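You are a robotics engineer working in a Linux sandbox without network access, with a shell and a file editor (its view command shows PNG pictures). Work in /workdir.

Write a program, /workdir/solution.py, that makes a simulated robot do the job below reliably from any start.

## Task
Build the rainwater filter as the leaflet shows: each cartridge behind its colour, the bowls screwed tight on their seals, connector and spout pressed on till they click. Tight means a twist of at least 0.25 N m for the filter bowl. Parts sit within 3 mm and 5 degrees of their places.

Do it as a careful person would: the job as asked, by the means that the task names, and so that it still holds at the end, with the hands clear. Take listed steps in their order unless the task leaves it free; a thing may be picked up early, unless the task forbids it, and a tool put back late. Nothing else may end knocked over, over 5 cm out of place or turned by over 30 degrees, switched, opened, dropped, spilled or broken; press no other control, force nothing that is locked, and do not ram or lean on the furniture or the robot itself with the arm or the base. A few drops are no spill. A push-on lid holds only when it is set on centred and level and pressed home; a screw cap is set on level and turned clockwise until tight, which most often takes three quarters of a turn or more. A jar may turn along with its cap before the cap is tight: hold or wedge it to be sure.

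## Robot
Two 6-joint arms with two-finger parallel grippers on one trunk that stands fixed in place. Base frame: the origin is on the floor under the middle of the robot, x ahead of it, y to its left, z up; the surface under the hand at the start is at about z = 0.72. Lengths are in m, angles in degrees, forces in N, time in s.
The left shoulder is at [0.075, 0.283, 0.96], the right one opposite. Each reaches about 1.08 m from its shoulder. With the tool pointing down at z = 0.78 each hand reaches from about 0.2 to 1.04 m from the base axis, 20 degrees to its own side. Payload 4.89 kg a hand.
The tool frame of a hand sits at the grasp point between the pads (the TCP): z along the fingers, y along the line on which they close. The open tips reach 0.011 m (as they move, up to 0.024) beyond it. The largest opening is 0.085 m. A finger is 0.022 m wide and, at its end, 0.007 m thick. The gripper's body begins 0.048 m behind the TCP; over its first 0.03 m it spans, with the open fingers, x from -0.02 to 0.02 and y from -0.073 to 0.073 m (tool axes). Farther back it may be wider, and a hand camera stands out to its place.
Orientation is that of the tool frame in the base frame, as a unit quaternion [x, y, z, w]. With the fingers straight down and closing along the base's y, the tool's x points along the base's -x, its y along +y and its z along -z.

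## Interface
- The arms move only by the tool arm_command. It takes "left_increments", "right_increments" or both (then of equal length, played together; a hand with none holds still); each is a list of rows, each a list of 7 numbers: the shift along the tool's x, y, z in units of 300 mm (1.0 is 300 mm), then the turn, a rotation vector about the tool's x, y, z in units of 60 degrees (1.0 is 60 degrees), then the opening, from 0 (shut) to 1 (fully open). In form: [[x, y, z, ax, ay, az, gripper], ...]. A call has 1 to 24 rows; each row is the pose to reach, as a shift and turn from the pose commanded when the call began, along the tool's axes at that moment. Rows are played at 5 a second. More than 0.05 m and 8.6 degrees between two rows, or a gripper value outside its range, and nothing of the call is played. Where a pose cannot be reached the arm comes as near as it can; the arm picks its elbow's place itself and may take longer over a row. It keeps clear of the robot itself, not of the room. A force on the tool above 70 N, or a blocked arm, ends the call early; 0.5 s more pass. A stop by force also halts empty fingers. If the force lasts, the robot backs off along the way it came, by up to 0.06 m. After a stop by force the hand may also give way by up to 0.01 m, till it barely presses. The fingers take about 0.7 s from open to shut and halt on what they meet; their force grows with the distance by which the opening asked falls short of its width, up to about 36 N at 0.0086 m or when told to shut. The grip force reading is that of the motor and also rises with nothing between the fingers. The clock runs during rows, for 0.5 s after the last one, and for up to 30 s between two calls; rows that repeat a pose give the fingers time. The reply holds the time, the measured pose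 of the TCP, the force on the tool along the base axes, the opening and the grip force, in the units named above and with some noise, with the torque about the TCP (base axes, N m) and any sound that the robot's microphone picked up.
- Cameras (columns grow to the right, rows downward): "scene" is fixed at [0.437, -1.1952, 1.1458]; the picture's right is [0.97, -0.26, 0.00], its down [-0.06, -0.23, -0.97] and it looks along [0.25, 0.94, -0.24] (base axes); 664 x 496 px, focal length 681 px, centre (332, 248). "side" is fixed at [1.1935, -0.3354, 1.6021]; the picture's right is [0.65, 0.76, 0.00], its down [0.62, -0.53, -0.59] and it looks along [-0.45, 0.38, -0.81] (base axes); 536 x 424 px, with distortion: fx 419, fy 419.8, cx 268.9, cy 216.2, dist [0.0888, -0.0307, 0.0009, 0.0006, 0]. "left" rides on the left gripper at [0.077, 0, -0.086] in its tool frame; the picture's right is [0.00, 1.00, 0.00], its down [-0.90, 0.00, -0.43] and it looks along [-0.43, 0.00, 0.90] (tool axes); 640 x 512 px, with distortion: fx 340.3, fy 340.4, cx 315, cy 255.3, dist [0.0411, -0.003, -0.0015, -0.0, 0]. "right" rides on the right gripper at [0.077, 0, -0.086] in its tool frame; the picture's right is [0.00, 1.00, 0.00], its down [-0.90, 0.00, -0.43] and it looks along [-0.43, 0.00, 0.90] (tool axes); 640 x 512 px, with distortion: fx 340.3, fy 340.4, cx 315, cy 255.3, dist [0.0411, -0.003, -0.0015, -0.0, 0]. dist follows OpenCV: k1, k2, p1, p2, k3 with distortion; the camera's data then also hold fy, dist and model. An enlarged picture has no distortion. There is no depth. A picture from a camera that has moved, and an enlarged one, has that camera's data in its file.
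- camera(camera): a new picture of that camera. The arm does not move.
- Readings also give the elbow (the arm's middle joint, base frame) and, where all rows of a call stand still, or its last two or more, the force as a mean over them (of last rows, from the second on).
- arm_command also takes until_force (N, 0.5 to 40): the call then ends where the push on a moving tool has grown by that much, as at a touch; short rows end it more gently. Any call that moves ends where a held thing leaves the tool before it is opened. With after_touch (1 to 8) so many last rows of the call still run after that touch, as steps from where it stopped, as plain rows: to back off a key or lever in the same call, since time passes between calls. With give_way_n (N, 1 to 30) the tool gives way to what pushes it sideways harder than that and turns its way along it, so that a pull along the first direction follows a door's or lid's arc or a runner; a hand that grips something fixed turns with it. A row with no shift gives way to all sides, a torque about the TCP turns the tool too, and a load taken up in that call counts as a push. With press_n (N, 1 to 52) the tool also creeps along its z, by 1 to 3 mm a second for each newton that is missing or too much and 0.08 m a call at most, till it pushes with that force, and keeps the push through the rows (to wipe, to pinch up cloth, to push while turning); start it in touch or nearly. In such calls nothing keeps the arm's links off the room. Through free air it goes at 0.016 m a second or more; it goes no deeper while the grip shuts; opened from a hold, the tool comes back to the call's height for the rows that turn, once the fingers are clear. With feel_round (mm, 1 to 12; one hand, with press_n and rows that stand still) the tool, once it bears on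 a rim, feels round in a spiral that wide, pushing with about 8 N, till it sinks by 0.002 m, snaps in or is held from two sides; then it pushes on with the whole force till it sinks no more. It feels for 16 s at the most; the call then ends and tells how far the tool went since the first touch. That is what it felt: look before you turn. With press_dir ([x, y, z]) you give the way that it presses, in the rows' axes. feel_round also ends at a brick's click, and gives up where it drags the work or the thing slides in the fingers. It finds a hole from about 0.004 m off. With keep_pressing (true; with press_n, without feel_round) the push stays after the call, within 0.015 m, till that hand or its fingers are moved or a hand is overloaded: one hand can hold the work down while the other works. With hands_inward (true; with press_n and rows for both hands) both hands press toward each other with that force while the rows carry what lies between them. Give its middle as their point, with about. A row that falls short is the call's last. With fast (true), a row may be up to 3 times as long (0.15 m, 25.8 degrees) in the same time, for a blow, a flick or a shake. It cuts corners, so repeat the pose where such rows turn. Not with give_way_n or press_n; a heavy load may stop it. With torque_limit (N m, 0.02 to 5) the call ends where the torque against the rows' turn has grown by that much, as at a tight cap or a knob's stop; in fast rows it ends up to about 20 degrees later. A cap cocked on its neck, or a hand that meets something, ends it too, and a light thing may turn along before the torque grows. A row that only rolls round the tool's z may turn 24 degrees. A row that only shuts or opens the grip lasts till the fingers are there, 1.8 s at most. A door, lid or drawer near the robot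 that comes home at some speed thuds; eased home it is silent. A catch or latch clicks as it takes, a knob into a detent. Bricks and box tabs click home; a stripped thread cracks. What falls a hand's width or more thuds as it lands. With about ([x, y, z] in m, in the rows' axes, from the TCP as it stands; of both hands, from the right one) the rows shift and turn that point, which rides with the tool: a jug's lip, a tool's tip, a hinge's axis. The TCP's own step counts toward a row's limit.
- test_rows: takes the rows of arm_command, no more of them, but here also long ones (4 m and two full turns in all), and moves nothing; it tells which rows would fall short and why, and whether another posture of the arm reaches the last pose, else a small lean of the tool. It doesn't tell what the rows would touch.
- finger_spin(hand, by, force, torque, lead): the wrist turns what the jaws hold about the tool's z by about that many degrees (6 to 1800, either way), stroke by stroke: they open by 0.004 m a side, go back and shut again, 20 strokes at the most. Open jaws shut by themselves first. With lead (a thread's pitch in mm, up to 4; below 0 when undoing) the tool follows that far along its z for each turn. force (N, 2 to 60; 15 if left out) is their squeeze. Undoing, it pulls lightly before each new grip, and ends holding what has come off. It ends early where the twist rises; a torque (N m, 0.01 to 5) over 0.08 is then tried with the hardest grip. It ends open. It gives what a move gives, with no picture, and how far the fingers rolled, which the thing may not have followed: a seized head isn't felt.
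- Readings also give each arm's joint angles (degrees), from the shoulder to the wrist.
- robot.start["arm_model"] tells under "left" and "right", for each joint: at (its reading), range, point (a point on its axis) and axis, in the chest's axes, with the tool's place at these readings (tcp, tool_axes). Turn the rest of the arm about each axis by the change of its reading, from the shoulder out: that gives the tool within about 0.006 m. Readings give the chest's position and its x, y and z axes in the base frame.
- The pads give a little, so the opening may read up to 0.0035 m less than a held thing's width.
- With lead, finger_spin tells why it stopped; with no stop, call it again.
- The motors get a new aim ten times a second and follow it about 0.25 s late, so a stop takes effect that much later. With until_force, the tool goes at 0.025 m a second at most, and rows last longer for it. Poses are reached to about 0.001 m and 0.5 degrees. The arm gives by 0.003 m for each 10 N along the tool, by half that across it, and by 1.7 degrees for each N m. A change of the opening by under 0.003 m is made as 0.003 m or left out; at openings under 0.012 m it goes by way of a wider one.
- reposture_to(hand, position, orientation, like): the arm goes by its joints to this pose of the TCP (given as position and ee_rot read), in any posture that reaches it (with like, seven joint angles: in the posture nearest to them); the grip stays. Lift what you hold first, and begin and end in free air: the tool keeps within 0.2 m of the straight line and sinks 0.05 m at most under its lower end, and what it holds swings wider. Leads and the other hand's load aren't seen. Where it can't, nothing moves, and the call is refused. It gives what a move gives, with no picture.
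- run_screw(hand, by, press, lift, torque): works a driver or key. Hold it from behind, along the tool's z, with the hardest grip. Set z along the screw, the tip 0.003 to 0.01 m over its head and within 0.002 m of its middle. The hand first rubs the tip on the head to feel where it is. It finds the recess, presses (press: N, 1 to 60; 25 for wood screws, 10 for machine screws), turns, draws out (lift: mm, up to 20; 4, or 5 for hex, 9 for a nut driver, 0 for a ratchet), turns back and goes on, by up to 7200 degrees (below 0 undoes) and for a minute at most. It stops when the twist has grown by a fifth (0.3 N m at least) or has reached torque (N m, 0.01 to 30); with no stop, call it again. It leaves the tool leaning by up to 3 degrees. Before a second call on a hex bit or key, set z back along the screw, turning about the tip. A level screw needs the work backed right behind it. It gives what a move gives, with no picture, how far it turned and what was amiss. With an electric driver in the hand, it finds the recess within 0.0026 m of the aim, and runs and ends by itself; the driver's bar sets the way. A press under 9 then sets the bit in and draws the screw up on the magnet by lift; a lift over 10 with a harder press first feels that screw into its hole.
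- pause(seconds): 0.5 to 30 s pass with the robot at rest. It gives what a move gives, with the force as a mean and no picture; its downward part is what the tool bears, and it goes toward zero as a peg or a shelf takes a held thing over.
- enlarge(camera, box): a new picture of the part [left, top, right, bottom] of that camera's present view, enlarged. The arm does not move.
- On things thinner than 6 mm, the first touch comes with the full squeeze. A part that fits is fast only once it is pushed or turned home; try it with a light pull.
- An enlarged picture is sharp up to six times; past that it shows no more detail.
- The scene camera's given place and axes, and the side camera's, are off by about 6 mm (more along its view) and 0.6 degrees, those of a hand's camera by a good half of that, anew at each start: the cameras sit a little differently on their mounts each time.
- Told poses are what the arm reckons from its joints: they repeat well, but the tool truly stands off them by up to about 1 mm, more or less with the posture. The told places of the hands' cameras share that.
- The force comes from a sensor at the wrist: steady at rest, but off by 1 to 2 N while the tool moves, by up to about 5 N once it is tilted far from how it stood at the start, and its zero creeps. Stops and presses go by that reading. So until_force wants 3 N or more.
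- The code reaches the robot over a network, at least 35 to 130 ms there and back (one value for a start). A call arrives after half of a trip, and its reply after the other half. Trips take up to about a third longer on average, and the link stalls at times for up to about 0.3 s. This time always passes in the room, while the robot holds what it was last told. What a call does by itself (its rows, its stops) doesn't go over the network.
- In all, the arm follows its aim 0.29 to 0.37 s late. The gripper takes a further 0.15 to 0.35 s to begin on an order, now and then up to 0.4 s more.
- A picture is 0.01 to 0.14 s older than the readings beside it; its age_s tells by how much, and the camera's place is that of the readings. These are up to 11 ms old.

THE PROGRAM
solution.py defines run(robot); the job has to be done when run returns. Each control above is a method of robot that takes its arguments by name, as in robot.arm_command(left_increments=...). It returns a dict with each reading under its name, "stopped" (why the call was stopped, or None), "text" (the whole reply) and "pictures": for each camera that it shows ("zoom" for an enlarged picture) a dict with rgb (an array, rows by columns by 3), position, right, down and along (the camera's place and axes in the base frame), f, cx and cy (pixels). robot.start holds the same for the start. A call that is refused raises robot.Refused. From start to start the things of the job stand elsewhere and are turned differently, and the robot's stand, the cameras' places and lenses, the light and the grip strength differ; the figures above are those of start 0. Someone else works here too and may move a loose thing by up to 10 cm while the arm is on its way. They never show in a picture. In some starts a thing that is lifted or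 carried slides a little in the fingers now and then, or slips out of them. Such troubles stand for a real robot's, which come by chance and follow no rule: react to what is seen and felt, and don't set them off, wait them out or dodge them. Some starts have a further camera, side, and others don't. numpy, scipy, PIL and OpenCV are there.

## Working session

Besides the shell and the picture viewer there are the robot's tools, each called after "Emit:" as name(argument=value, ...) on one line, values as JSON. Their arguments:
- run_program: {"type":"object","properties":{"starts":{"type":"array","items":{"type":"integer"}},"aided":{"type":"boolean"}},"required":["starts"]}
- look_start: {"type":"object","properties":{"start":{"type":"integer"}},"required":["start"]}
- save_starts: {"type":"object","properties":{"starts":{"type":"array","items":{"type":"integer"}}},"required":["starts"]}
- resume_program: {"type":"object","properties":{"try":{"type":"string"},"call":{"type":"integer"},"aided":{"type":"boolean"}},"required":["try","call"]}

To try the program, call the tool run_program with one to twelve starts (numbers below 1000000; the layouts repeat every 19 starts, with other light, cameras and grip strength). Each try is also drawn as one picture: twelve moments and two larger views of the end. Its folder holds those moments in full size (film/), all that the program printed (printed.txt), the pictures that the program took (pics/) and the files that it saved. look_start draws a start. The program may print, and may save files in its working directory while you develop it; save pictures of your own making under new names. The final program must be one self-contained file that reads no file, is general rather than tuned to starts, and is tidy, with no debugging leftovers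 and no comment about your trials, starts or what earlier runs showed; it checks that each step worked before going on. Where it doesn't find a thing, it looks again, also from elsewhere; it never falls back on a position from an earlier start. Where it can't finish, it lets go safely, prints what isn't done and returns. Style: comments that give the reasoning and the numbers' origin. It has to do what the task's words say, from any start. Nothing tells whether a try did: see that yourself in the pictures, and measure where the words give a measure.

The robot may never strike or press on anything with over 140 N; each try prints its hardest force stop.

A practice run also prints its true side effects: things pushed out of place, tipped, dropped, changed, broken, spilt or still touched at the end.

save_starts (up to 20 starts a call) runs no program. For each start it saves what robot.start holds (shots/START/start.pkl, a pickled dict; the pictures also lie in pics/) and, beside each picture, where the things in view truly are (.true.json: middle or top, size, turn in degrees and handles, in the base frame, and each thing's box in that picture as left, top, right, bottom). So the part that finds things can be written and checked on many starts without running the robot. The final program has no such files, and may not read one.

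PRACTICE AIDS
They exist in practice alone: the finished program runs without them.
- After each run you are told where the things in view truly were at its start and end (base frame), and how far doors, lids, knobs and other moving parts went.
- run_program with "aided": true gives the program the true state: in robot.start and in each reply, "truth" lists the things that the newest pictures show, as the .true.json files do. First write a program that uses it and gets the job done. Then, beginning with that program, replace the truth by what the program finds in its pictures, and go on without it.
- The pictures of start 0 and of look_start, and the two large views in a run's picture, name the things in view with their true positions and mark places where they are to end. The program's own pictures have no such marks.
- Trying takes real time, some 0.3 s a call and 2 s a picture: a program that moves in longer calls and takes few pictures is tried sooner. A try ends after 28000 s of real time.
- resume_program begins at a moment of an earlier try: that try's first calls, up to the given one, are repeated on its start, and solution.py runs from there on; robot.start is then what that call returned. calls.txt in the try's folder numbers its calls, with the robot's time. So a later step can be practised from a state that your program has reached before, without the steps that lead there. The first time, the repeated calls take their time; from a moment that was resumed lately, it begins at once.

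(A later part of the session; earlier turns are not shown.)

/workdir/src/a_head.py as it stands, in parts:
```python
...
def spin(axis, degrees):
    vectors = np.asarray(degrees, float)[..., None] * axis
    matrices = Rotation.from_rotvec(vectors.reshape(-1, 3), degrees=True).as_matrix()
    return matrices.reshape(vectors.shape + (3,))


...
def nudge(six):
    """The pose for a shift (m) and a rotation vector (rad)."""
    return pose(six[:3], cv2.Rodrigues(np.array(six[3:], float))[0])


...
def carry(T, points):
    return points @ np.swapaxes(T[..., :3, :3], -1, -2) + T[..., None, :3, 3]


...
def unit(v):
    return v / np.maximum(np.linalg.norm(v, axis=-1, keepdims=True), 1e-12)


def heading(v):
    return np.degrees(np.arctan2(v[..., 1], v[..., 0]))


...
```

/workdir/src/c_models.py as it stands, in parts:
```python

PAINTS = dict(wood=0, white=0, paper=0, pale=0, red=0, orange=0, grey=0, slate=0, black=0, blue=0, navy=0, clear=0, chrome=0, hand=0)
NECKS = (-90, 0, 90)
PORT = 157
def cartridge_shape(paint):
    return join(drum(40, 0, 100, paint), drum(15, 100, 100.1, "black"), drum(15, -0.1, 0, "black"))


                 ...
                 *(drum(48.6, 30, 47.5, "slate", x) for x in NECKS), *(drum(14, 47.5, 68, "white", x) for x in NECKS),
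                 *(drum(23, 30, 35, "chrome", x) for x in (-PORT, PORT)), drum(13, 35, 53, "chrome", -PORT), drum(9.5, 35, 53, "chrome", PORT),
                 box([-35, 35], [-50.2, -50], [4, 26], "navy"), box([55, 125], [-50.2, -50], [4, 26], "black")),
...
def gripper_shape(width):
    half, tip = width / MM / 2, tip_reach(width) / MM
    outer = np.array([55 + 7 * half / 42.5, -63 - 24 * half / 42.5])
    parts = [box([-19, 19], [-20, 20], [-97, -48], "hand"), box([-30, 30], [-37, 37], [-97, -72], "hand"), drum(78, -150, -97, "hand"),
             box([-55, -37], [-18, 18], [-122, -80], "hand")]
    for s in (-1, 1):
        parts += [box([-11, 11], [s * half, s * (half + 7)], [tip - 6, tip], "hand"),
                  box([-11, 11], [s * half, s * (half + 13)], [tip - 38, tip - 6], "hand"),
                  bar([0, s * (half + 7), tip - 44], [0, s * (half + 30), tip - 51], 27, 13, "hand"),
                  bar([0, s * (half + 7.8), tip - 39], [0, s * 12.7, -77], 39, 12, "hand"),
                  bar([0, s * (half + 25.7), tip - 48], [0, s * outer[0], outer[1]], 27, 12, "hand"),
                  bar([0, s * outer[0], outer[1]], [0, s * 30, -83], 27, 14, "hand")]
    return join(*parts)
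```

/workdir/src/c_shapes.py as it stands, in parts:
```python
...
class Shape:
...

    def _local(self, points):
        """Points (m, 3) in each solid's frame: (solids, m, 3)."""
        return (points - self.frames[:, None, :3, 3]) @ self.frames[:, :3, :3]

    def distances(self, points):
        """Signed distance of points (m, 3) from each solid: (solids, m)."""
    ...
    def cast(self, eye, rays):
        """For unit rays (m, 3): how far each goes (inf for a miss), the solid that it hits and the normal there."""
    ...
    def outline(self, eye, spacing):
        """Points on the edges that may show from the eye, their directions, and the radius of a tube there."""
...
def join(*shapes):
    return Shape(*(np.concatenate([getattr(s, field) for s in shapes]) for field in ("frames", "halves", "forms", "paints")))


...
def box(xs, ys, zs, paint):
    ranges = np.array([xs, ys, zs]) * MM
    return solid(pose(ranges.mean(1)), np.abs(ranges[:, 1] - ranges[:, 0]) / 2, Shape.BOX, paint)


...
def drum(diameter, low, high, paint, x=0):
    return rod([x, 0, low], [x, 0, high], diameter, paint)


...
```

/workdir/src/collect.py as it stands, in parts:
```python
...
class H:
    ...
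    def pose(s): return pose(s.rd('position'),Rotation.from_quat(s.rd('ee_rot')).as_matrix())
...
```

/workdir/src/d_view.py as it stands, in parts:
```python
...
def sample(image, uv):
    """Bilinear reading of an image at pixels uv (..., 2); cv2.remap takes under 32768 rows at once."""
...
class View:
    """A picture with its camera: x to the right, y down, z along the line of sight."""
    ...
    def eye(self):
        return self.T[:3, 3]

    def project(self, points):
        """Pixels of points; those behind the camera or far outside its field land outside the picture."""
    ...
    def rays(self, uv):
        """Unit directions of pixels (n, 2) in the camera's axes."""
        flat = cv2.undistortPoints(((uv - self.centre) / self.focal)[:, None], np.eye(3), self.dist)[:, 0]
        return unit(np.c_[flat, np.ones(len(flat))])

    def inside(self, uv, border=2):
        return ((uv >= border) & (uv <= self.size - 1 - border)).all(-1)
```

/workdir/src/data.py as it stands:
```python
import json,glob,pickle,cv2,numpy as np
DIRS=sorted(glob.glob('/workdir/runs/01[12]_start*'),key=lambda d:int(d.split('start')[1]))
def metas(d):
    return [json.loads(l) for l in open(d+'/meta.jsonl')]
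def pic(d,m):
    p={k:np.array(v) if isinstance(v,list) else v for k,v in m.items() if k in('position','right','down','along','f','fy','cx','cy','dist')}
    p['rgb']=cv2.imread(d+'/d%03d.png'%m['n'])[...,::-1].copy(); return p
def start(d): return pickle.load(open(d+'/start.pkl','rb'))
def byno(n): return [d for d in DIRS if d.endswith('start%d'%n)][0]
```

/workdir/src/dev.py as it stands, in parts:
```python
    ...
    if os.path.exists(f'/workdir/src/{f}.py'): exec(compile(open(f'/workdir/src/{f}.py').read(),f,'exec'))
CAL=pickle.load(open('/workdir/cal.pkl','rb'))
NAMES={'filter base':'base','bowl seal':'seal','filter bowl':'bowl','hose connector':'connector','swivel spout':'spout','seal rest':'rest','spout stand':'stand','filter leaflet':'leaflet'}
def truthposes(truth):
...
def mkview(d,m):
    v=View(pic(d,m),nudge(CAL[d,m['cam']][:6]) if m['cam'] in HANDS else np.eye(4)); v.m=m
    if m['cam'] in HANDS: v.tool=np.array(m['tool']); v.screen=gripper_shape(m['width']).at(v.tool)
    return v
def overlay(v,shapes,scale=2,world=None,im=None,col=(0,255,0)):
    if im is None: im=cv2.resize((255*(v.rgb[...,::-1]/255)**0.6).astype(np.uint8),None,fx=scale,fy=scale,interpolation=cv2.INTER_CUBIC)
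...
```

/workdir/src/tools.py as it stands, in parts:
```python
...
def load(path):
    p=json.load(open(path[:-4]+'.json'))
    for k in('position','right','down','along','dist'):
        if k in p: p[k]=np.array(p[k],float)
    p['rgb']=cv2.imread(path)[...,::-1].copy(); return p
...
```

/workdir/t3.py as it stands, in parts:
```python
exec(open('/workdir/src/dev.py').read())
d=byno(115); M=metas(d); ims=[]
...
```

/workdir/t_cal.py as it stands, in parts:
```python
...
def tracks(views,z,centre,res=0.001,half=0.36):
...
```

View /workdir/v/a.png

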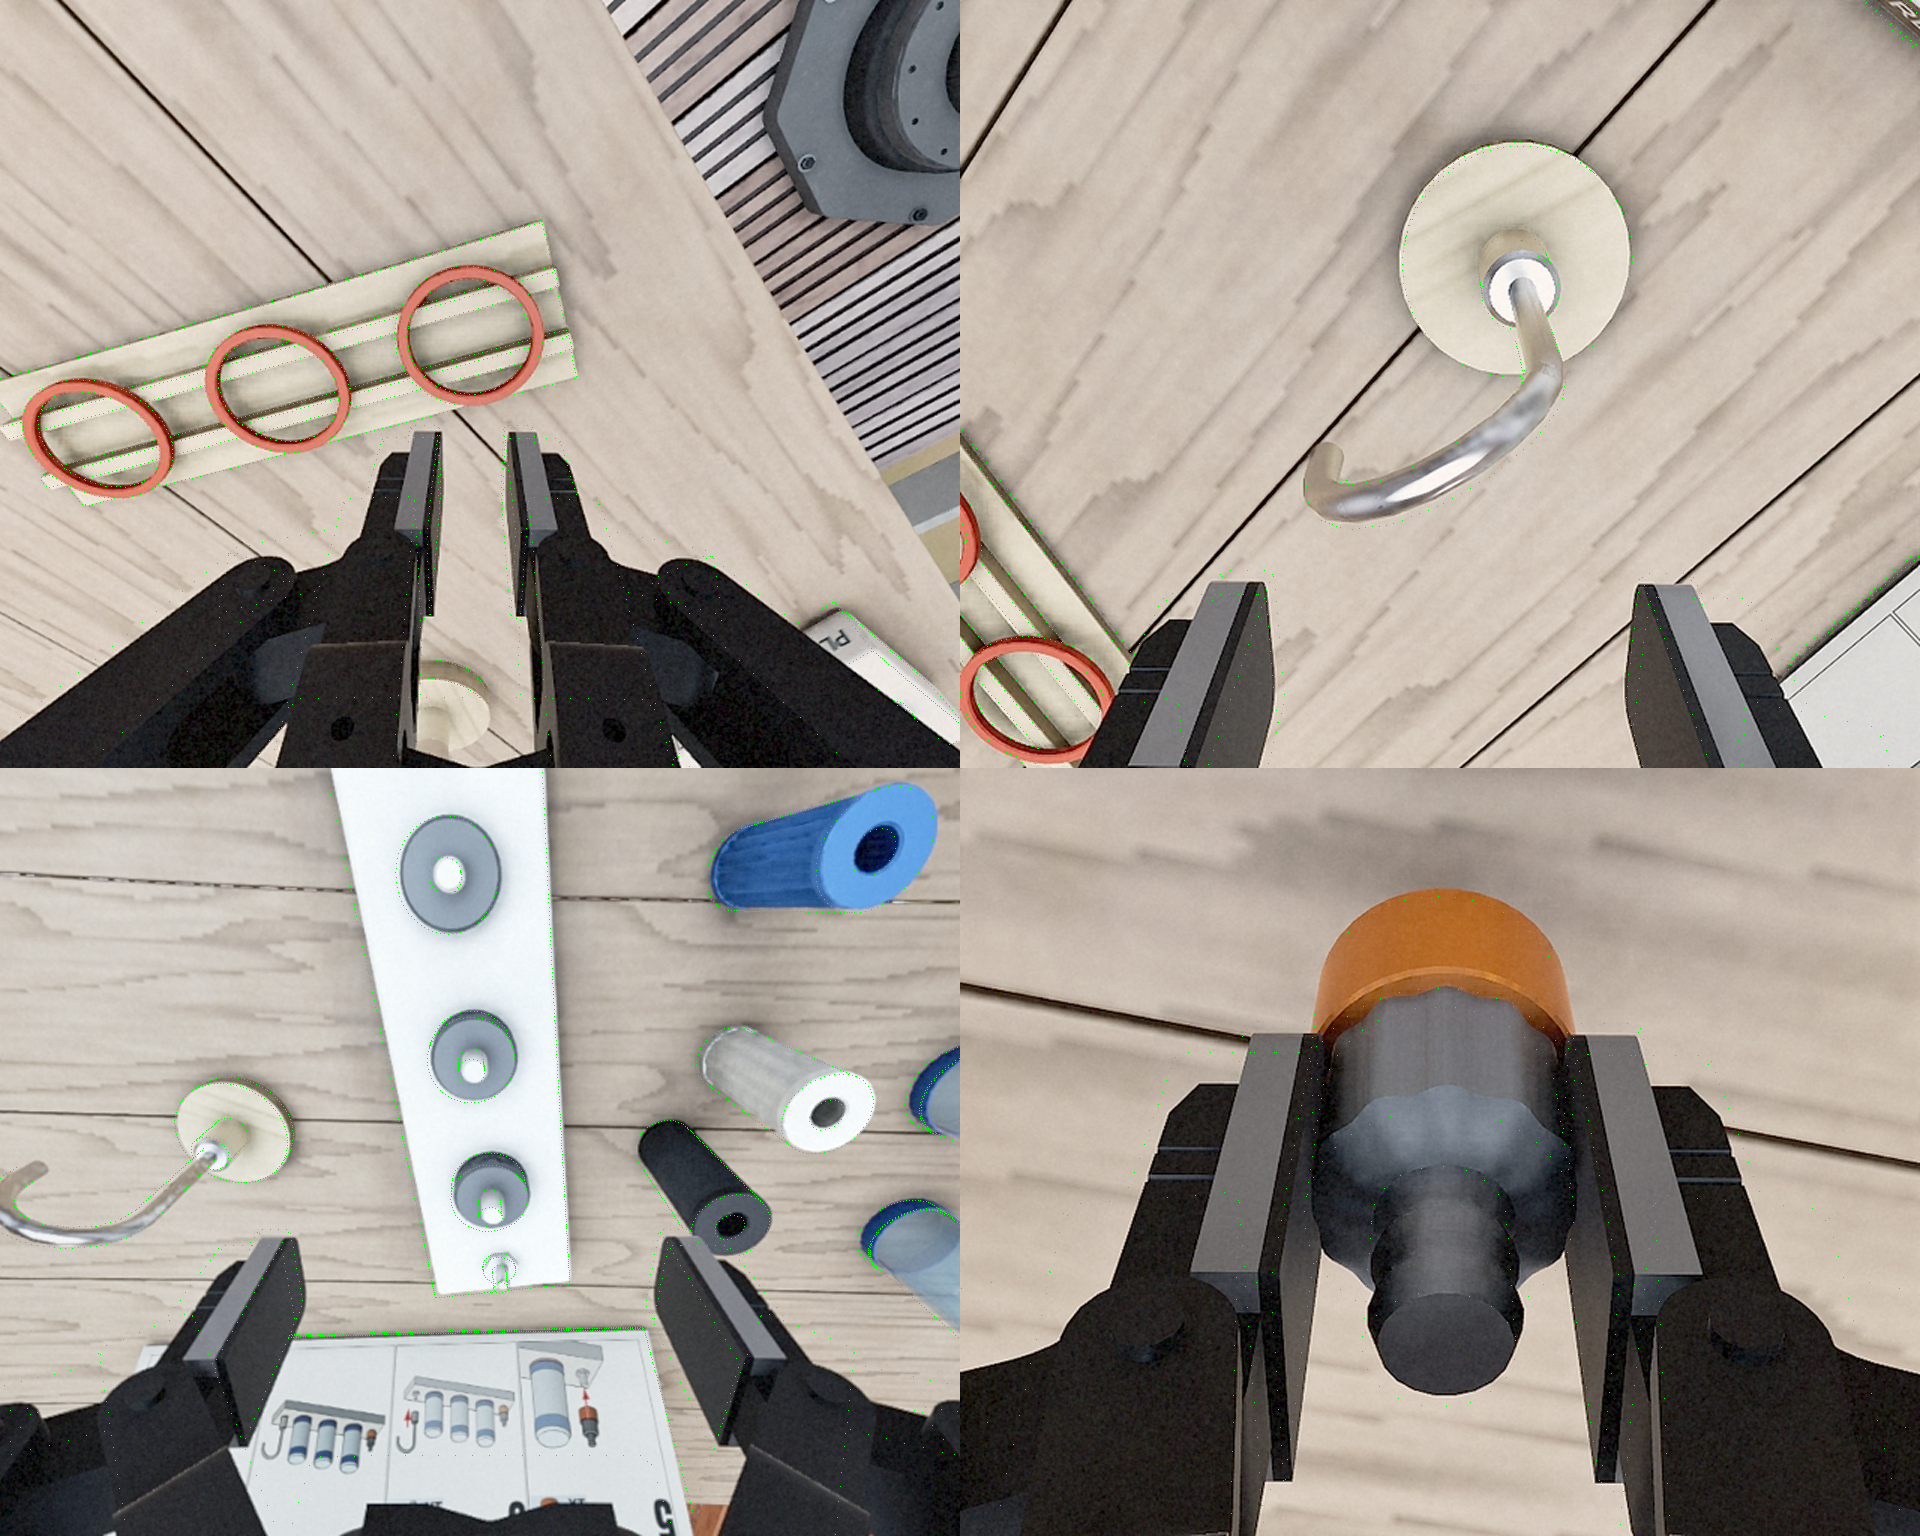

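```bash
cd /workdir; cat > t4.py <<'EOF'
exec(open('/workdir/src/dev.py').read())
rng=np.random.default_rng(0); rows=[]; W=[]
for d in DIRS:
    M=metas(d)
    for m in M:
        if m['cam'] not in HANDS or m['n']%2 and m['tag']=='cal': continue
        v=mkview(d,m); TP=truthposes(m['truth']); S=[SHAPES[k].at(T) for k,T,t in TP if T is not None]+[v.screen]
        own=np.repeat([k for k,T,t in TP if T is not None]+['hand'],[len(s) for s in S]); w=join(*S)
        uv=rng.uniform([3,3],v.size-4,(3000,2)); r=v.rays(uv)@v.T[:3,:3].T
        dep,sol,nrm=w.cast(v.eye,r); c=sample(v.rgb,uv)
        hit=v.eye+r*((0.72-v.eye[2])/r[:,2:]); b=np.array([t for t in M[16]['truth']+m['truth'] if t['name']=='filter base'][0]['centre'])
        loc=(hit-b)@spin(EZ,heading(b) if b[1]>0.3 else 0)
        tab=np.isinf(dep)&(np.abs(loc[:,0])<0.25)&(np.abs(loc[:,1])<0.45)
        if tab.sum()<100: continue
        wood=np.median(c[tab],0); W.append((d[-3:],m['cam'],wood))
        L=np.log((c+6)/(wood+6)); f=np.c_[L.mean(1),L[:,0]-L[:,1],L[:,2]-L[:,1]]
        refl=r-2*(r*nrm).sum(1,keepdims=True)*nrm
        for i in range(len(uv)):
            if tab[i]: 
                if i%5==0: rows.append(('table','wood',1,0,*f[i]))
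            elif np.isfinite(dep[i]): rows.append((own[sol[i]],list(PAINTS)[w.paints[sol[i]]],nrm[i,2],refl[i,2],*f[i]))
import collections
G=collections.defaultdict(list)
for o,p,nz,rz,l,a,b in rows:
    G[(p,o,('r%+.1f'%(np.floor(rz*4)/4)) if p=='chrome' else 'top' if nz>0.7 else 'side')].append((l,a,b))
for k in sorted(G):
    g=np.array(G[k])
    if len(g)>30: q=np.percentile(g,[16,50,84],axis=0); print('%-8s %-16s %-6s %6d'%(*k,len(g)),np.round(q[1],2),np.round((q[2]-q[0])/2,2))
w=np.array([x[2] for x in W]); print(np.percentile(w,[0,16,50,84,100],axis=0)); print(np.percentile(np.log(w[:,[0,2]]/w[:,1:2]),[0,16,50,84,100],axis=0))
EOF
python3 t4.py
```

```text
black    base             side      588 [-1.01 -0.03  0.05] [0.82 0.08 0.08]
black    black cartridge  side     5539 [-1.91 -0.15  0.23] [0.42 0.1  0.1 ]
black    black cartridge  top      3049 [-1.15 -0.19  0.23] [0.91 0.08 0.06]
black    blue cartridge   top       472 [-2.38 -0.44  0.91] [0.89 0.42 0.37]
black    white cartridge  top       319 [-0.99 -0.16  0.1 ] [1.08 0.05 0.04]
blue     blue cartridge   side     5679 [-1.17 -0.98  0.86] [0.39 0.19 0.09]
blue     blue cartridge   top      3082 [-0.09 -0.73  0.6 ] [0.34 0.14 0.15]
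chrome   base             r+0.5     209 [ 0.15 -0.13  0.16] [0.39 0.04 0.03]
chrome   base             r+0.8    3270 [ 0.77 -0.14  0.17] [0.41 0.03 0.03]
chrome   base             r-0.8     215 [ 0.09 -0.14  0.15] [0.27 0.04 0.02]
chrome   base             r-1.0    1272 [ 0.39 -0.15  0.17] [0.35 0.03 0.02]
chrome   spout            r+0.0      63 [ 0.02 -0.07  0.13] [0.31 0.06 0.08]
chrome   spout            r+0.2      53 [ 0.04 -0.09  0.12] [0.35 0.06 0.06]
chrome   spout            r+0.5      69 [ 0.15 -0.1   0.14] [0.34 0.04 0.04]
chrome   spout            r+0.8     190 [ 0.29 -0.1   0.13] [0.39 0.05 0.05]
chrome   spout            r-0.2      86 [-0.15 -0.07  0.11] [0.26 0.07 0.08]
chrome   spout            r-0.5      72 [-0.19 -0.04  0.05] [0.24 0.07 0.09]
chrome   spout            r-0.8     148 [-0.19 -0.01  0.  ] [0.25 0.06 0.09]
chrome   spout            r-1.0     424 [-0.22 -0.   -0.06] [0.21 0.05 0.09]
clear    bowl             side    13627 [-0.34 -0.26  0.23] [0.2  0.08 0.06]
clear    bowl             top     11688 [ 0.07 -0.29  0.25] [0.16 0.06 0.05]
grey     connector        side     2528 [-0.79 -0.11  0.17] [0.45 0.07 0.05]
grey     connector        top      2340 [-0.78 -0.18  0.22] [0.96 0.08 0.06]
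hand     hand             side   226543 [-1.85 -0.07  0.11] [1.2  0.08 0.09]
hand     hand             top     21933 [-2.04 -0.13  0.18] [0.76 0.1  0.09]
navy     base             side      448 [-0.78 -0.23  0.35] [0.48 0.29 0.3 ]
navy     bowl             side     6032 [-0.98 -0.76  0.86] [0.4  0.38 0.22]
navy     bowl             top      2248 [-0.42 -0.36  0.48] [0.36 0.22 0.26]
orange   connector        side     1588 [-0.91  0.69 -0.97] [0.34 0.14 0.37]
orange   connector        top       473 [-0.95  0.36 -0.14] [0.61 0.34 0.45]
pale     rest             side     2820 [-0.69  0.04 -0.13] [0.67 0.1  0.16]
pale     rest             top     20919 [ 0.01 -0.04 -0.05] [0.35 0.03 0.04]
pale     stand            side     1055 [-0.75  0.04 -0.16] [0.47 0.06 0.1 ]
pale     stand            top      8902 [ 0.25 -0.06 -0.01] [0.15 0.02 0.03]
paper    leaflet          side    18641 [ 0.29 -0.13  0.13] [0.24 0.02 0.02]
paper    leaflet          top       765 [ 0.26 -0.14  0.12] [0.19 0.02 0.02]
red      seal             side     1653 [-0.66  0.78 -0.14] [0.52 0.5  0.12]
red      seal             top      3262 [-0.46  0.82 -0.12] [0.17 0.21 0.05]
slate    base             side     2533 [-0.98 -0.24  0.25] [0.43 0.05 0.04]
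slate    base             top      6447 [-0.36 -0.22  0.24] [0.23 0.04 0.03]
white    base             side     8242 [-0.12 -0.09  0.1 ] [0.47 0.05 0.05]
white    base             top     65799 [ 0.54 -0.14  0.16] [0.3  0.03 0.02]
white    white cartridge  side     4993 [-0.01 -0.1   0.08] [0.25 0.04 0.03]
white    white cartridge  top      2012 [ 0.4  -0.13  0.14] [0.28 0.04 0.03]
wood     table            top     99886 [-0. -0.  0.] [0.17 0.02 0.02]
[[ 61.97460938  54.5         44.03710938]
 [134.58998047 119.6121875  101.57117188]
 [159.34619141 141.87011719 122.12304688]
 [178.88824219 161.89535156 140.76679687]
 [221.50097656 202.6796875  181.27148438]]
[[ 0.04543027 -0.23394796]
 [ 0.07805672 -0.18651116]
 [ 0.10943196 -0.14651741]
 [ 0.13767732 -0.10904101]
 [ 0.22543298 -0.05593686]]
```

```bash
cd /workdir; python3 - <<'EOF'
s=open('src/c_models.py').read()
s=s.replace('''PAINTS = dict(wood=0, white=0, paper=0, pale=0, red=0, orange=0, grey=0, slate=0, black=0, blue=0, navy=0, clear=0, chrome=0, hand=0)
''','''# Colours as natural logarithms of their ratio to the table's wood, which cancels light and colour cast:
# brightness facing up, brightness facing sideways, red over green, blue over green, spread of these two.
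PAINTS = dict(
    wood=(0, -0.5, 0, 0, 0.03), pale=(0.15, -0.6, -0.05, -0.04, 0.025), paper=(0.3, 0.3, -0.13, 0.13, 0.04),
    white=(0.55, -0.05, -0.13, 0.13, 0.05), steel=(0.75, 0.1, -0.14, 0.16, 0.05), chrome=(0.5, -0.25, -0.12, 0.15, 0.06),
    grey=(-0.3, -0.8, -0.15, 0.2, 0.07), slate=(-0.36, -1.0, -0.23, 0.24, 0.06), black=(-1.15, -1.9, -0.16, 0.22, 0.15),
    hole=(-2.3, -2.3, -0.16, 0.2, 0.2), hand=(-1.9, -1.9, -0.1, 0.15, 0.15), clear=(0.07, -0.34, -0.28, 0.24, 0.08),
    blue=(-0.1, -1.15, -0.85, 0.73, 0.25), navy=(-0.7, -1.0, -0.8, 0.85, 0.3),
    red=(-0.45, -0.8, 0.85, -0.12, 0.3), orange=(-0.5, -0.9, 0.7, -0.95, 0.35))
''')
s=s.replace('drum(15, 100, 100.1, "black"), drum(15, -0.1, 0, "black")','drum(15, 100, 100.1, "hole"), drum(15, -0.1, 0, "hole")').replace('"chrome", x)','"steel", x)').replace('"chrome", -PORT','"steel", -PORT').replace('"chrome", PORT','"steel", PORT')
s=s.replace('''box([-11, 11], [s * half, s * (half + 13)], [tip - 38, tip - 6], "hand"),''','''box([-11, 11], [s * half, s * (half + 7)], [tip - 38, tip - 6], "hand"),
                  box([-8, 8], [s * (half + 7), s * (half + 14)], [tip - 38, tip - 6], "hand"),''').replace('''box([-11, 11], [s * half, s * (half + 7)], [tip - 6, tip], "hand"),
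                  box([-11, 11], [s * half, s * (half + 7)], [tip - 38, tip - 6], "hand"),''','''box([-11, 11], [s * half, s * (half + 7)], [tip - 38, tip], "hand"),''')
open('src/c_models.py','w').write(s)
s=open('src/c_shapes.py').read()
s=s.replace('''    def _local(self, points):''','''    def near(self, points, reach):
        """The solids that may come within reach of one of these few points."""
        return self[self.distances(np.atleast_2d(points)).min(1) < reach]

    def _local(self, points):''')
open('src/c_shapes.py','w').write(s)
s=open('src/d_view.py').read()
s=s.rstrip()+'''

    def balance(self, tint):
        """Takes the colours relative to the table's wood, whose tint in this camera is about known."""
        colours = logs(cv2.resize(self.rgb, None, fx=0.25, fy=0.25, interpolation=cv2.INTER_AREA)).reshape(-1, 3)
        weights = np.exp(-((colours[:, 1:] - tint) ** 2).sum(1) / (2 * 0.03 ** 2)) * (colours[:, 0] > np.log(40)) + 1e-3
        share = weights.sum() / (weights.sum() + 200)
        tint = tint + share * (np.average(colours[:, 1:], 0, weights) - tint)
        wood = np.r_[np.average(colours[:, 0], 0, weights), tint]
        self.colours = logs(cv2.GaussianBlur(self.rgb, (0, 0), 0.7)) - np.float32(wood)
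        self.tones = tones(logs(self.rgb) - np.float32(wood))


def logs(rgb):
    """Brightness, red over green and blue over green, as logarithms; the 6 keeps the grain of black in bounds."""
    r, g, b = np.moveaxis(np.log(rgb + 6), -1, 0)
    return np.stack([(r + g + b) / 3, r - g, b - g], -1)


def tones(colours):
    """The same on a linear scale, on which a blurred edge stays in its place; hue counts more, as shade leaves it alone."""
    light, red, blue = np.moveaxis(colours, -1, 0)
    g = np.exp(light - (red + blue) / 3)
    r, b = g * np.exp(red), g * np.exp(blue)
    return np.stack([(r + g + b) / 3, 2 * (r - g), 2 * (b - g)], -1)
'''
open('src/d_view.py','w').write(s)
s=open('src/dev.py').read()
s=s.replace("    return v\n","""    if m['cam'] in HANDS: v.balance(TINT[d,m['cam']])
    return v
""",1).replace("CAL=pickle","TINT=pickle.load(open('/workdir/tint.pkl','rb')) if os.path.exists('/workdir/tint.pkl') else None\nCAL=pickle")
open('src/dev.py','w').write(s)
EOF
cat > src/e_see.py <<'EOF'


# ---------------------------------------------------------------------------------------------
# Measuring a thing: its model's edges are laid onto the edges in the pictures
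# ---------------------------------------------------------------------------------------------

PALETTE = np.array(list(PAINTS.values()))
CHROME, HAND = list(PAINTS).index("chrome"), list(PAINTS).index("hand")
WINDOW = np.arange(-4.5, 5)  # the steps across an edge at which model and picture are compared


def in_sight(scene, eye, points, slack=0.01):
    """The solids that lie in the cone from the eye round these points."""
    rays = unit(points - eye)
    middle = unit(rays.mean(0))
    toward = scene.frames[:, :3, 3] - eye
    distance = np.linalg.norm(toward, axis=1)
    size = np.arcsin(np.minimum(1, (np.linalg.norm(scene.halves, axis=1) + slack) / distance))
    return scene[np.arccos(np.clip(toward @ middle / distance, -1, 1)) < size + np.arccos(np.clip((rays @ middle).min(), -1, 1))]


def render(scene, eye, points):
    """Colour, distance and paint of what should be seen toward each point; behind all things lies the wood."""
    rays = unit(points - eye)
    depth, solid, normal = in_sight(scene, eye, points).cast(eye, rays)
    hit = np.isfinite(depth)
    paint = np.where(hit, in_sight(scene, eye, points).paints[solid], 0)
    up, side, red, blue, _ = PALETTE[paint].T
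    lit = np.where(hit, np.clip(normal[:, 2], 0, 1), 1)
    # Chrome is bright where it mirrors the sky, and dull and wood-coloured where it mirrors the table.
    sky = np.clip(0.4 + 0.8 * (rays - 2 * (rays * normal).sum(1, keepdims=True) * normal)[:, 2], 0, 1)
    lit, hue = np.where(paint == CHROME, sky, lit), np.where(paint == CHROME, np.sqrt(sky), 1)
    return np.stack([side + lit * (up - side), hue * red, hue * blue], -1), depth, paint


class Edges:
    """Short cuts across a shape's visible edges in one view, each matched with the picture at many offsets."""

    def __init__(self, shape, others, view, tolerance):
        distance = np.linalg.norm(shape.frames[:, :3, 3].mean(0) - view.eye)
        spacing = max(3 * distance / view.focal[0], shape.halves.max(1).sum() / 80, 1.5 * MM)
        points, tangents, radii = shape.outline(view.eye, spacing)
        scene = join(shape, others, view.screen)
        distance = np.linalg.norm(points - view.eye, axis=1)
        seen = view.inside(view.project(points), 8) & (np.linalg.norm(np.cross(tangents, unit(points - view.eye)), axis=1) > 0.25)
        if seen.any():
            seen[seen] = render(scene, view.eye, points[seen])[1] > (distance - 4 * radii - 1.5 * MM)[seen]
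        points, tangents, radii, distance = points[seen], tangents[seen], radii[seen], distance[seen]
        self.points, self.across = points, unit(np.cross(tangents, points - view.eye))
        self.steps = np.maximum(np.maximum(distance / view.focal[0], radii / 3), 0.25 * MM)
        reach = int(min(25, tolerance / np.median(self.steps) + 2)) if len(points) else 2
        self.offsets = np.arange(-reach, reach + 1)
        self.scores, self.clear = np.zeros((0, len(self.offsets))), np.zeros(0)
        if len(points):
            self._compare(scene, view)

    def _cuts(self, steps):
        return self.points[:, None] + (self.steps[:, None] * steps)[..., None] * self.across[:, None]

    def _compare(self, scene, view):
        colours, _, paints = render(scene, view.eye, self._cuts(WINDOW).reshape(-1, 3))
        expected = tones(colours).reshape(-1, len(WINDOW), 3) @ np.eye(3)
        expected -= expected.mean(1, keepdims=True)
        contrast = np.sqrt((expected ** 2).sum((1, 2)) / len(WINDOW))
        keep = (contrast > 0.1) & (paints.reshape(-1, len(WINDOW)) != HAND).all(1)
        self.points, self.across, self.steps = self.points[keep], self.across[keep], self.steps[keep]
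        expected, contrast = expected[keep], contrast[keep]
        seen = sample(view.tones, view.project(self._cuts(np.arange(WINDOW[0] + self.offsets[0], WINDOW[-1] + self.offsets[-1] + 1))))
        seen = np.lib.stride_tricks.sliding_window_view(seen, len(WINDOW), axis=1)
        seen = seen - seen.mean(-1, keepdims=True)
        # A correlation, damped where the picture has far less contrast than there should be: that is grain.
        self.scores = (np.einsum("nwc,nocw->no", expected, seen) / len(WINDOW) / contrast[:, None]
                       / np.sqrt((seen ** 2).mean(-1).sum(-1) + (0.3 * contrast[:, None]) ** 2))
        self.clear = np.minimum(contrast / 0.3, 1)

    def best(self, guess, spread):
        """For each cut the offset (m) and the score of the best match near the guess."""
        off = (self.offsets * self.steps[:, None] - guess[:, None]) / (spread + 1.5 * self.steps[:, None])
        peak = np.pad((self.scores[:, 1:-1] >= self.scores[:, :-2]) & (self.scores[:, 1:-1] > self.scores[:, 2:]), [(0, 0), (1, 1)])
        rated = np.where(peak, np.maximum(self.scores, 0) * np.exp(-off ** 2 / 4), 0)
        each, index = np.arange(len(rated)), np.clip(rated.argmax(1), 1, len(self.offsets) - 2)
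        before, at, after = (self.scores[each, index + k] for k in (-1, 0, 1))
        fraction = np.clip((after - before) / np.maximum(4 * at - 2 * before - 2 * after, 1e-6), -0.5, 0.5)
        return (self.offsets[index] + fraction) * self.steps, np.where(rated.max(1) > 0, at, 0)


def twists(frame, shifts, turns):
    """Ways in which a thing may be off: shifts (mm) along, and turns (degrees) about, a frame's axes."""
    axes = frame[:3, :3].T
    spins = axes * np.radians(turns)[:, None]
    return np.r_[np.c_[axes * np.array(shifts)[:, None] * MM, 0 * axes], np.c_[np.cross(frame[:3, 3], spins), spins]]


def fit(shape, T, freedom, others, views, tolerance):
    """Refines a pose that is good to about the tolerance. Gives it with the match's quality (0 to 1) and weight."""
    total = np.zeros(len(freedom))
    for spread in [tolerance / 2 ** k for k in range(5) if tolerance / 2 ** k > 1.4 * MM] + [MM]:
        found = [e for e in (Edges(shape.at(T), others, view, spread) for view in views) if len(e.points)]
        if not found:
            return T, 0, 0
        points, across, steps, clear = (np.concatenate([getattr(e, name) for e in found]) for name in ("points", "across", "steps", "clear"))
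        slopes = np.c_[across, np.cross(points, across)] @ freedom.T
        cuts = np.cumsum([len(e.points) for e in found])[:-1]
        change = np.zeros(len(freedom))
        for share in (1, 0.7, 0.5, 0.35, 0.25):
            guess = slopes @ change
            offsets, scores = np.concatenate([e.best(g, share * spread) for e, g in zip(found, np.split(guess, cuts))], axis=1)
            # Neighbouring cuts share their errors, so each counts as good to 2 steps + 0.5 mm only.
            weights = clear * scores ** 3 / (2 * steps + 0.5 * MM) ** 2 / (1 + ((offsets - guess) / (share * spread + 0.7 * steps)) ** 2)
            change = np.linalg.solve((slopes.T * weights) @ slopes + np.eye(len(freedom)), (slopes.T * weights) @ offsets - total)
        total += change
        T = screwed(change @ freedom, T)
    agree = scores * np.exp(-((offsets - slopes @ change) / (steps + 0.7 * MM)) ** 2 / 2)
    return T, np.average(agree, weights=clear), clear.sum()


def screwed(twist, T):
    """The pose after a small motion, given as the speed of the base frame's origin and a rotation vector."""
    position = T[:3, 3] + twist[:3] + np.cross(twist[3:], T[:3, 3])
    return pose(position, cv2.Rodrigues(twist[3:])[0] @ T[:3, :3])
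EOF
cat > t5.py <<'EOF'
exec(open('t_cal.py').read().split("if __name__")[0])
CAL=pickle.load(open('cal.pkl','rb')); TI={}
for d in DIRS:
    M=metas(d)
    for h in HANDS:
        ms=[m for m in M if m['cam']==h and m['tag']=='cal']; views=[View(pic(d,m),nudge(CAL[d,h][:6])) for m in ms]
        c=np.array(ms[0]['tool'])[:3,3]; c=c+0.08*unit(c*[1,1,0]); tr,_=tracks(views,0.72,c)
        per={}
        for i,j,a,b in tr:
            per.setdefault(i,[]).append(logs(sample(cv2.blur(views[i].rgb,(9,9)),views[i].project(carry(views[i].T,a)))))
        per={i:np.concatenate(x) for i,x in per.items()}
        TI[d,h]=np.median(np.concatenate(list(per.values())),0)[1:]
        if h=='left': print(d[-3:],h,np.round(TI[d,h],3),[np.round(np.median(x,0),2).tolist() for x in per.values()])
pickle.dump(TI,open('tint.pkl','wb'))
EOF
python3 t5.py
```

```text
114 left [ 0.105 -0.179] [[4.829999923706055, 0.10999999940395355, -0.18000000715255737], [4.889999866485596, 0.10000000149011612, -0.17000000178813934], [4.78000020980835, 0.10999999940395355, -0.1899999976158142], [4.760000228881836, 0.11999999731779099, -0.1899999976158142], [4.800000190734863, 0.09000000357627869, -0.1599999964237213]]
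115 left [ 0.062 -0.08 ] [[5.099999904632568, 0.05999999865889549, -0.07999999821186066], [5.130000114440918, 0.05999999865889549, -0.07000000029802322], [5.070000171661377, 0.07000000029802322, -0.09000000357627869], [4.920000076293945, 0.07999999821186066, -0.10000000149011612], [5.110000133514404, 0.05000000074505806, -0.07000000029802322]]
116 left [ 0.12  -0.146] [[5.010000228881836, 0.11999999731779099, -0.15000000596046448], [5.070000171661377, 0.11999999731779099, -0.14000000059604645], [4.96999979019165, 0.12999999523162842, -0.15000000596046448], [5.019999980926514, 0.12999999523162842, -0.1599999964237213], [5.019999980926514, 0.10999999940395355, -0.14000000059604645]]
117 left [ 0.129 -0.124] [[5.010000228881836, 0.12999999523162842, -0.11999999731779099], [5.0, 0.11999999731779099, -0.11999999731779099], [4.860000133514404, 0.12999999523162842, -0.12999999523162842], [4.909999847412109, 0.14000000059604645, -0.12999999523162842], [4.909999847412109, 0.12999999523162842, -0.11999999731779099]]
118 left [ 0.115 -0.179] [[5.159999847412109, 0.11999999731779099, -0.18000000715255737], [5.03000020980835, 0.10999999940395355, -0.18000000715255737], [5.0, 0.12999999523162842, -0.1899999976158142], [5.130000114440918, 0.10999999940395355, -0.18000000715255737], [5.110000133514404, 0.11999999731779099, -0.18000000715255737]]
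120 left [ 0.105 -0.116] [[4.989999771118164, 0.10999999940395355, -0.11999999731779099], [5.090000152587891, 0.09000000357627869, -0.10000000149011612], [5.03000020980835, 0.10999999940395355, -0.11999999731779099], [5.099999904632568, 0.10999999940395355, -0.11999999731779099], [5.079999923706055, 0.10999999940395355, -0.10999999940395355]]
121 left [ 0.117 -0.153] [[4.650000095367432, 0.11999999731779099, -0.15000000596046448], [4.670000076293945, 0.10999999940395355, -0.15000000596046448], [4.570000171661377, 0.11999999731779099, -0.1599999964237213], [4.559999942779541, 0.12999999523162842, -0.1599999964237213], [4.659999847412109, 0.10999999940395355, -0.15000000596046448]]
122 left [ 0.054 -0.151] [[4.96999979019165, 0.05000000074505806, -0.15000000596046448], [5.019999980926514, 0.05000000074505806, -0.14000000059604645], [4.869999885559082, 0.05999999865889549, -0.1599999964237213], [4.889999866485596, 0.05999999865889549, -0.1599999964237213], [4.900000095367432, 0.05000000074505806, -0.15000000596046448]]
126 left [ 0.197 -0.177] [[5.070000171661377, 0.20000000298023224, -0.18000000715255737], [5.079999923706055, 0.1899999976158142, -0.17000000178813934], [5.010000228881836, 0.20000000298023224, -0.18000000715255737], [5.03000020980835, 0.20000000298023224, -0.18000000715255737], [5.130000114440918, 0.1899999976158142, -0.17000000178813934]]
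127 left [ 0.129 -0.185] [[4.880000114440918, 0.12999999523162842, -0.18000000715255737], [4.900000095367432, 0.12999999523162842, -0.18000000715255737], [4.789999961853027, 0.12999999523162842, -0.1899999976158142], [4.820000171661377, 0.12999999523162842, -0.1899999976158142], [4.78000020980835, 0.10999999940395355, -0.18000000715255737]]
128 left [ 0.124 -0.138] [[5.090000152587891, 0.12999999523162842, -0.14000000059604645], [5.289999961853027, 0.10999999940395355, -0.12999999523162842], [5.150000095367432, 0.11999999731779099, -0.14000000059604645], [5.0, 0.14000000059604645, -0.1599999964237213], [5.110000133514404, 0.11999999731779099, -0.12999999523162842]]
129 left [ 0.077 -0.103] [[4.880000114440918, 0.07000000029802322, -0.10000000149011612], [4.960000038146973, 0.07999999821186066, -0.10000000149011612], [4.880000114440918, 0.07999999821186066, -0.10999999940395355], [4.940000057220459, 0.07999999821186066, -0.10999999940395355], [4.889999866485596, 0.05999999865889549, -0.10000000149011612]]
130 left [ 0.108 -0.188] [[4.920000076293945, 0.10999999940395355, -0.1899999976158142], [4.829999923706055, 0.10000000149011612, -0.18000000715255737], [4.739999771118164, 0.11999999731779099, -0.1899999976158142], [4.829999923706055, 0.11999999731779099, -0.20000000298023224], [4.809999942779541, 0.10000000149011612, -0.18000000715255737]]
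131 left [ 0.102 -0.108] [[4.889999866485596, 0.10000000149011612, -0.10999999940395355], [4.929999828338623, 0.10000000149011612, -0.10000000149011612], [4.769999980926514, 0.10999999940395355, -0.11999999731779099], [4.800000190734863, 0.10999999940395355, -0.11999999731779099], [4.78000020980835, 0.10000000149011612, -0.10000000149011612]]
132 left [ 0.11  -0.126] [[4.78000020980835, 0.10999999940395355, -0.12999999523162842], [4.900000095367432, 0.10000000149011612, -0.11999999731779099], [4.849999904632568, 0.11999999731779099, -0.12999999523162842], [4.889999866485596, 0.10999999940395355, -0.12999999523162842], [4.809999942779541, 0.10999999940395355, -0.11999999731779099]]
```

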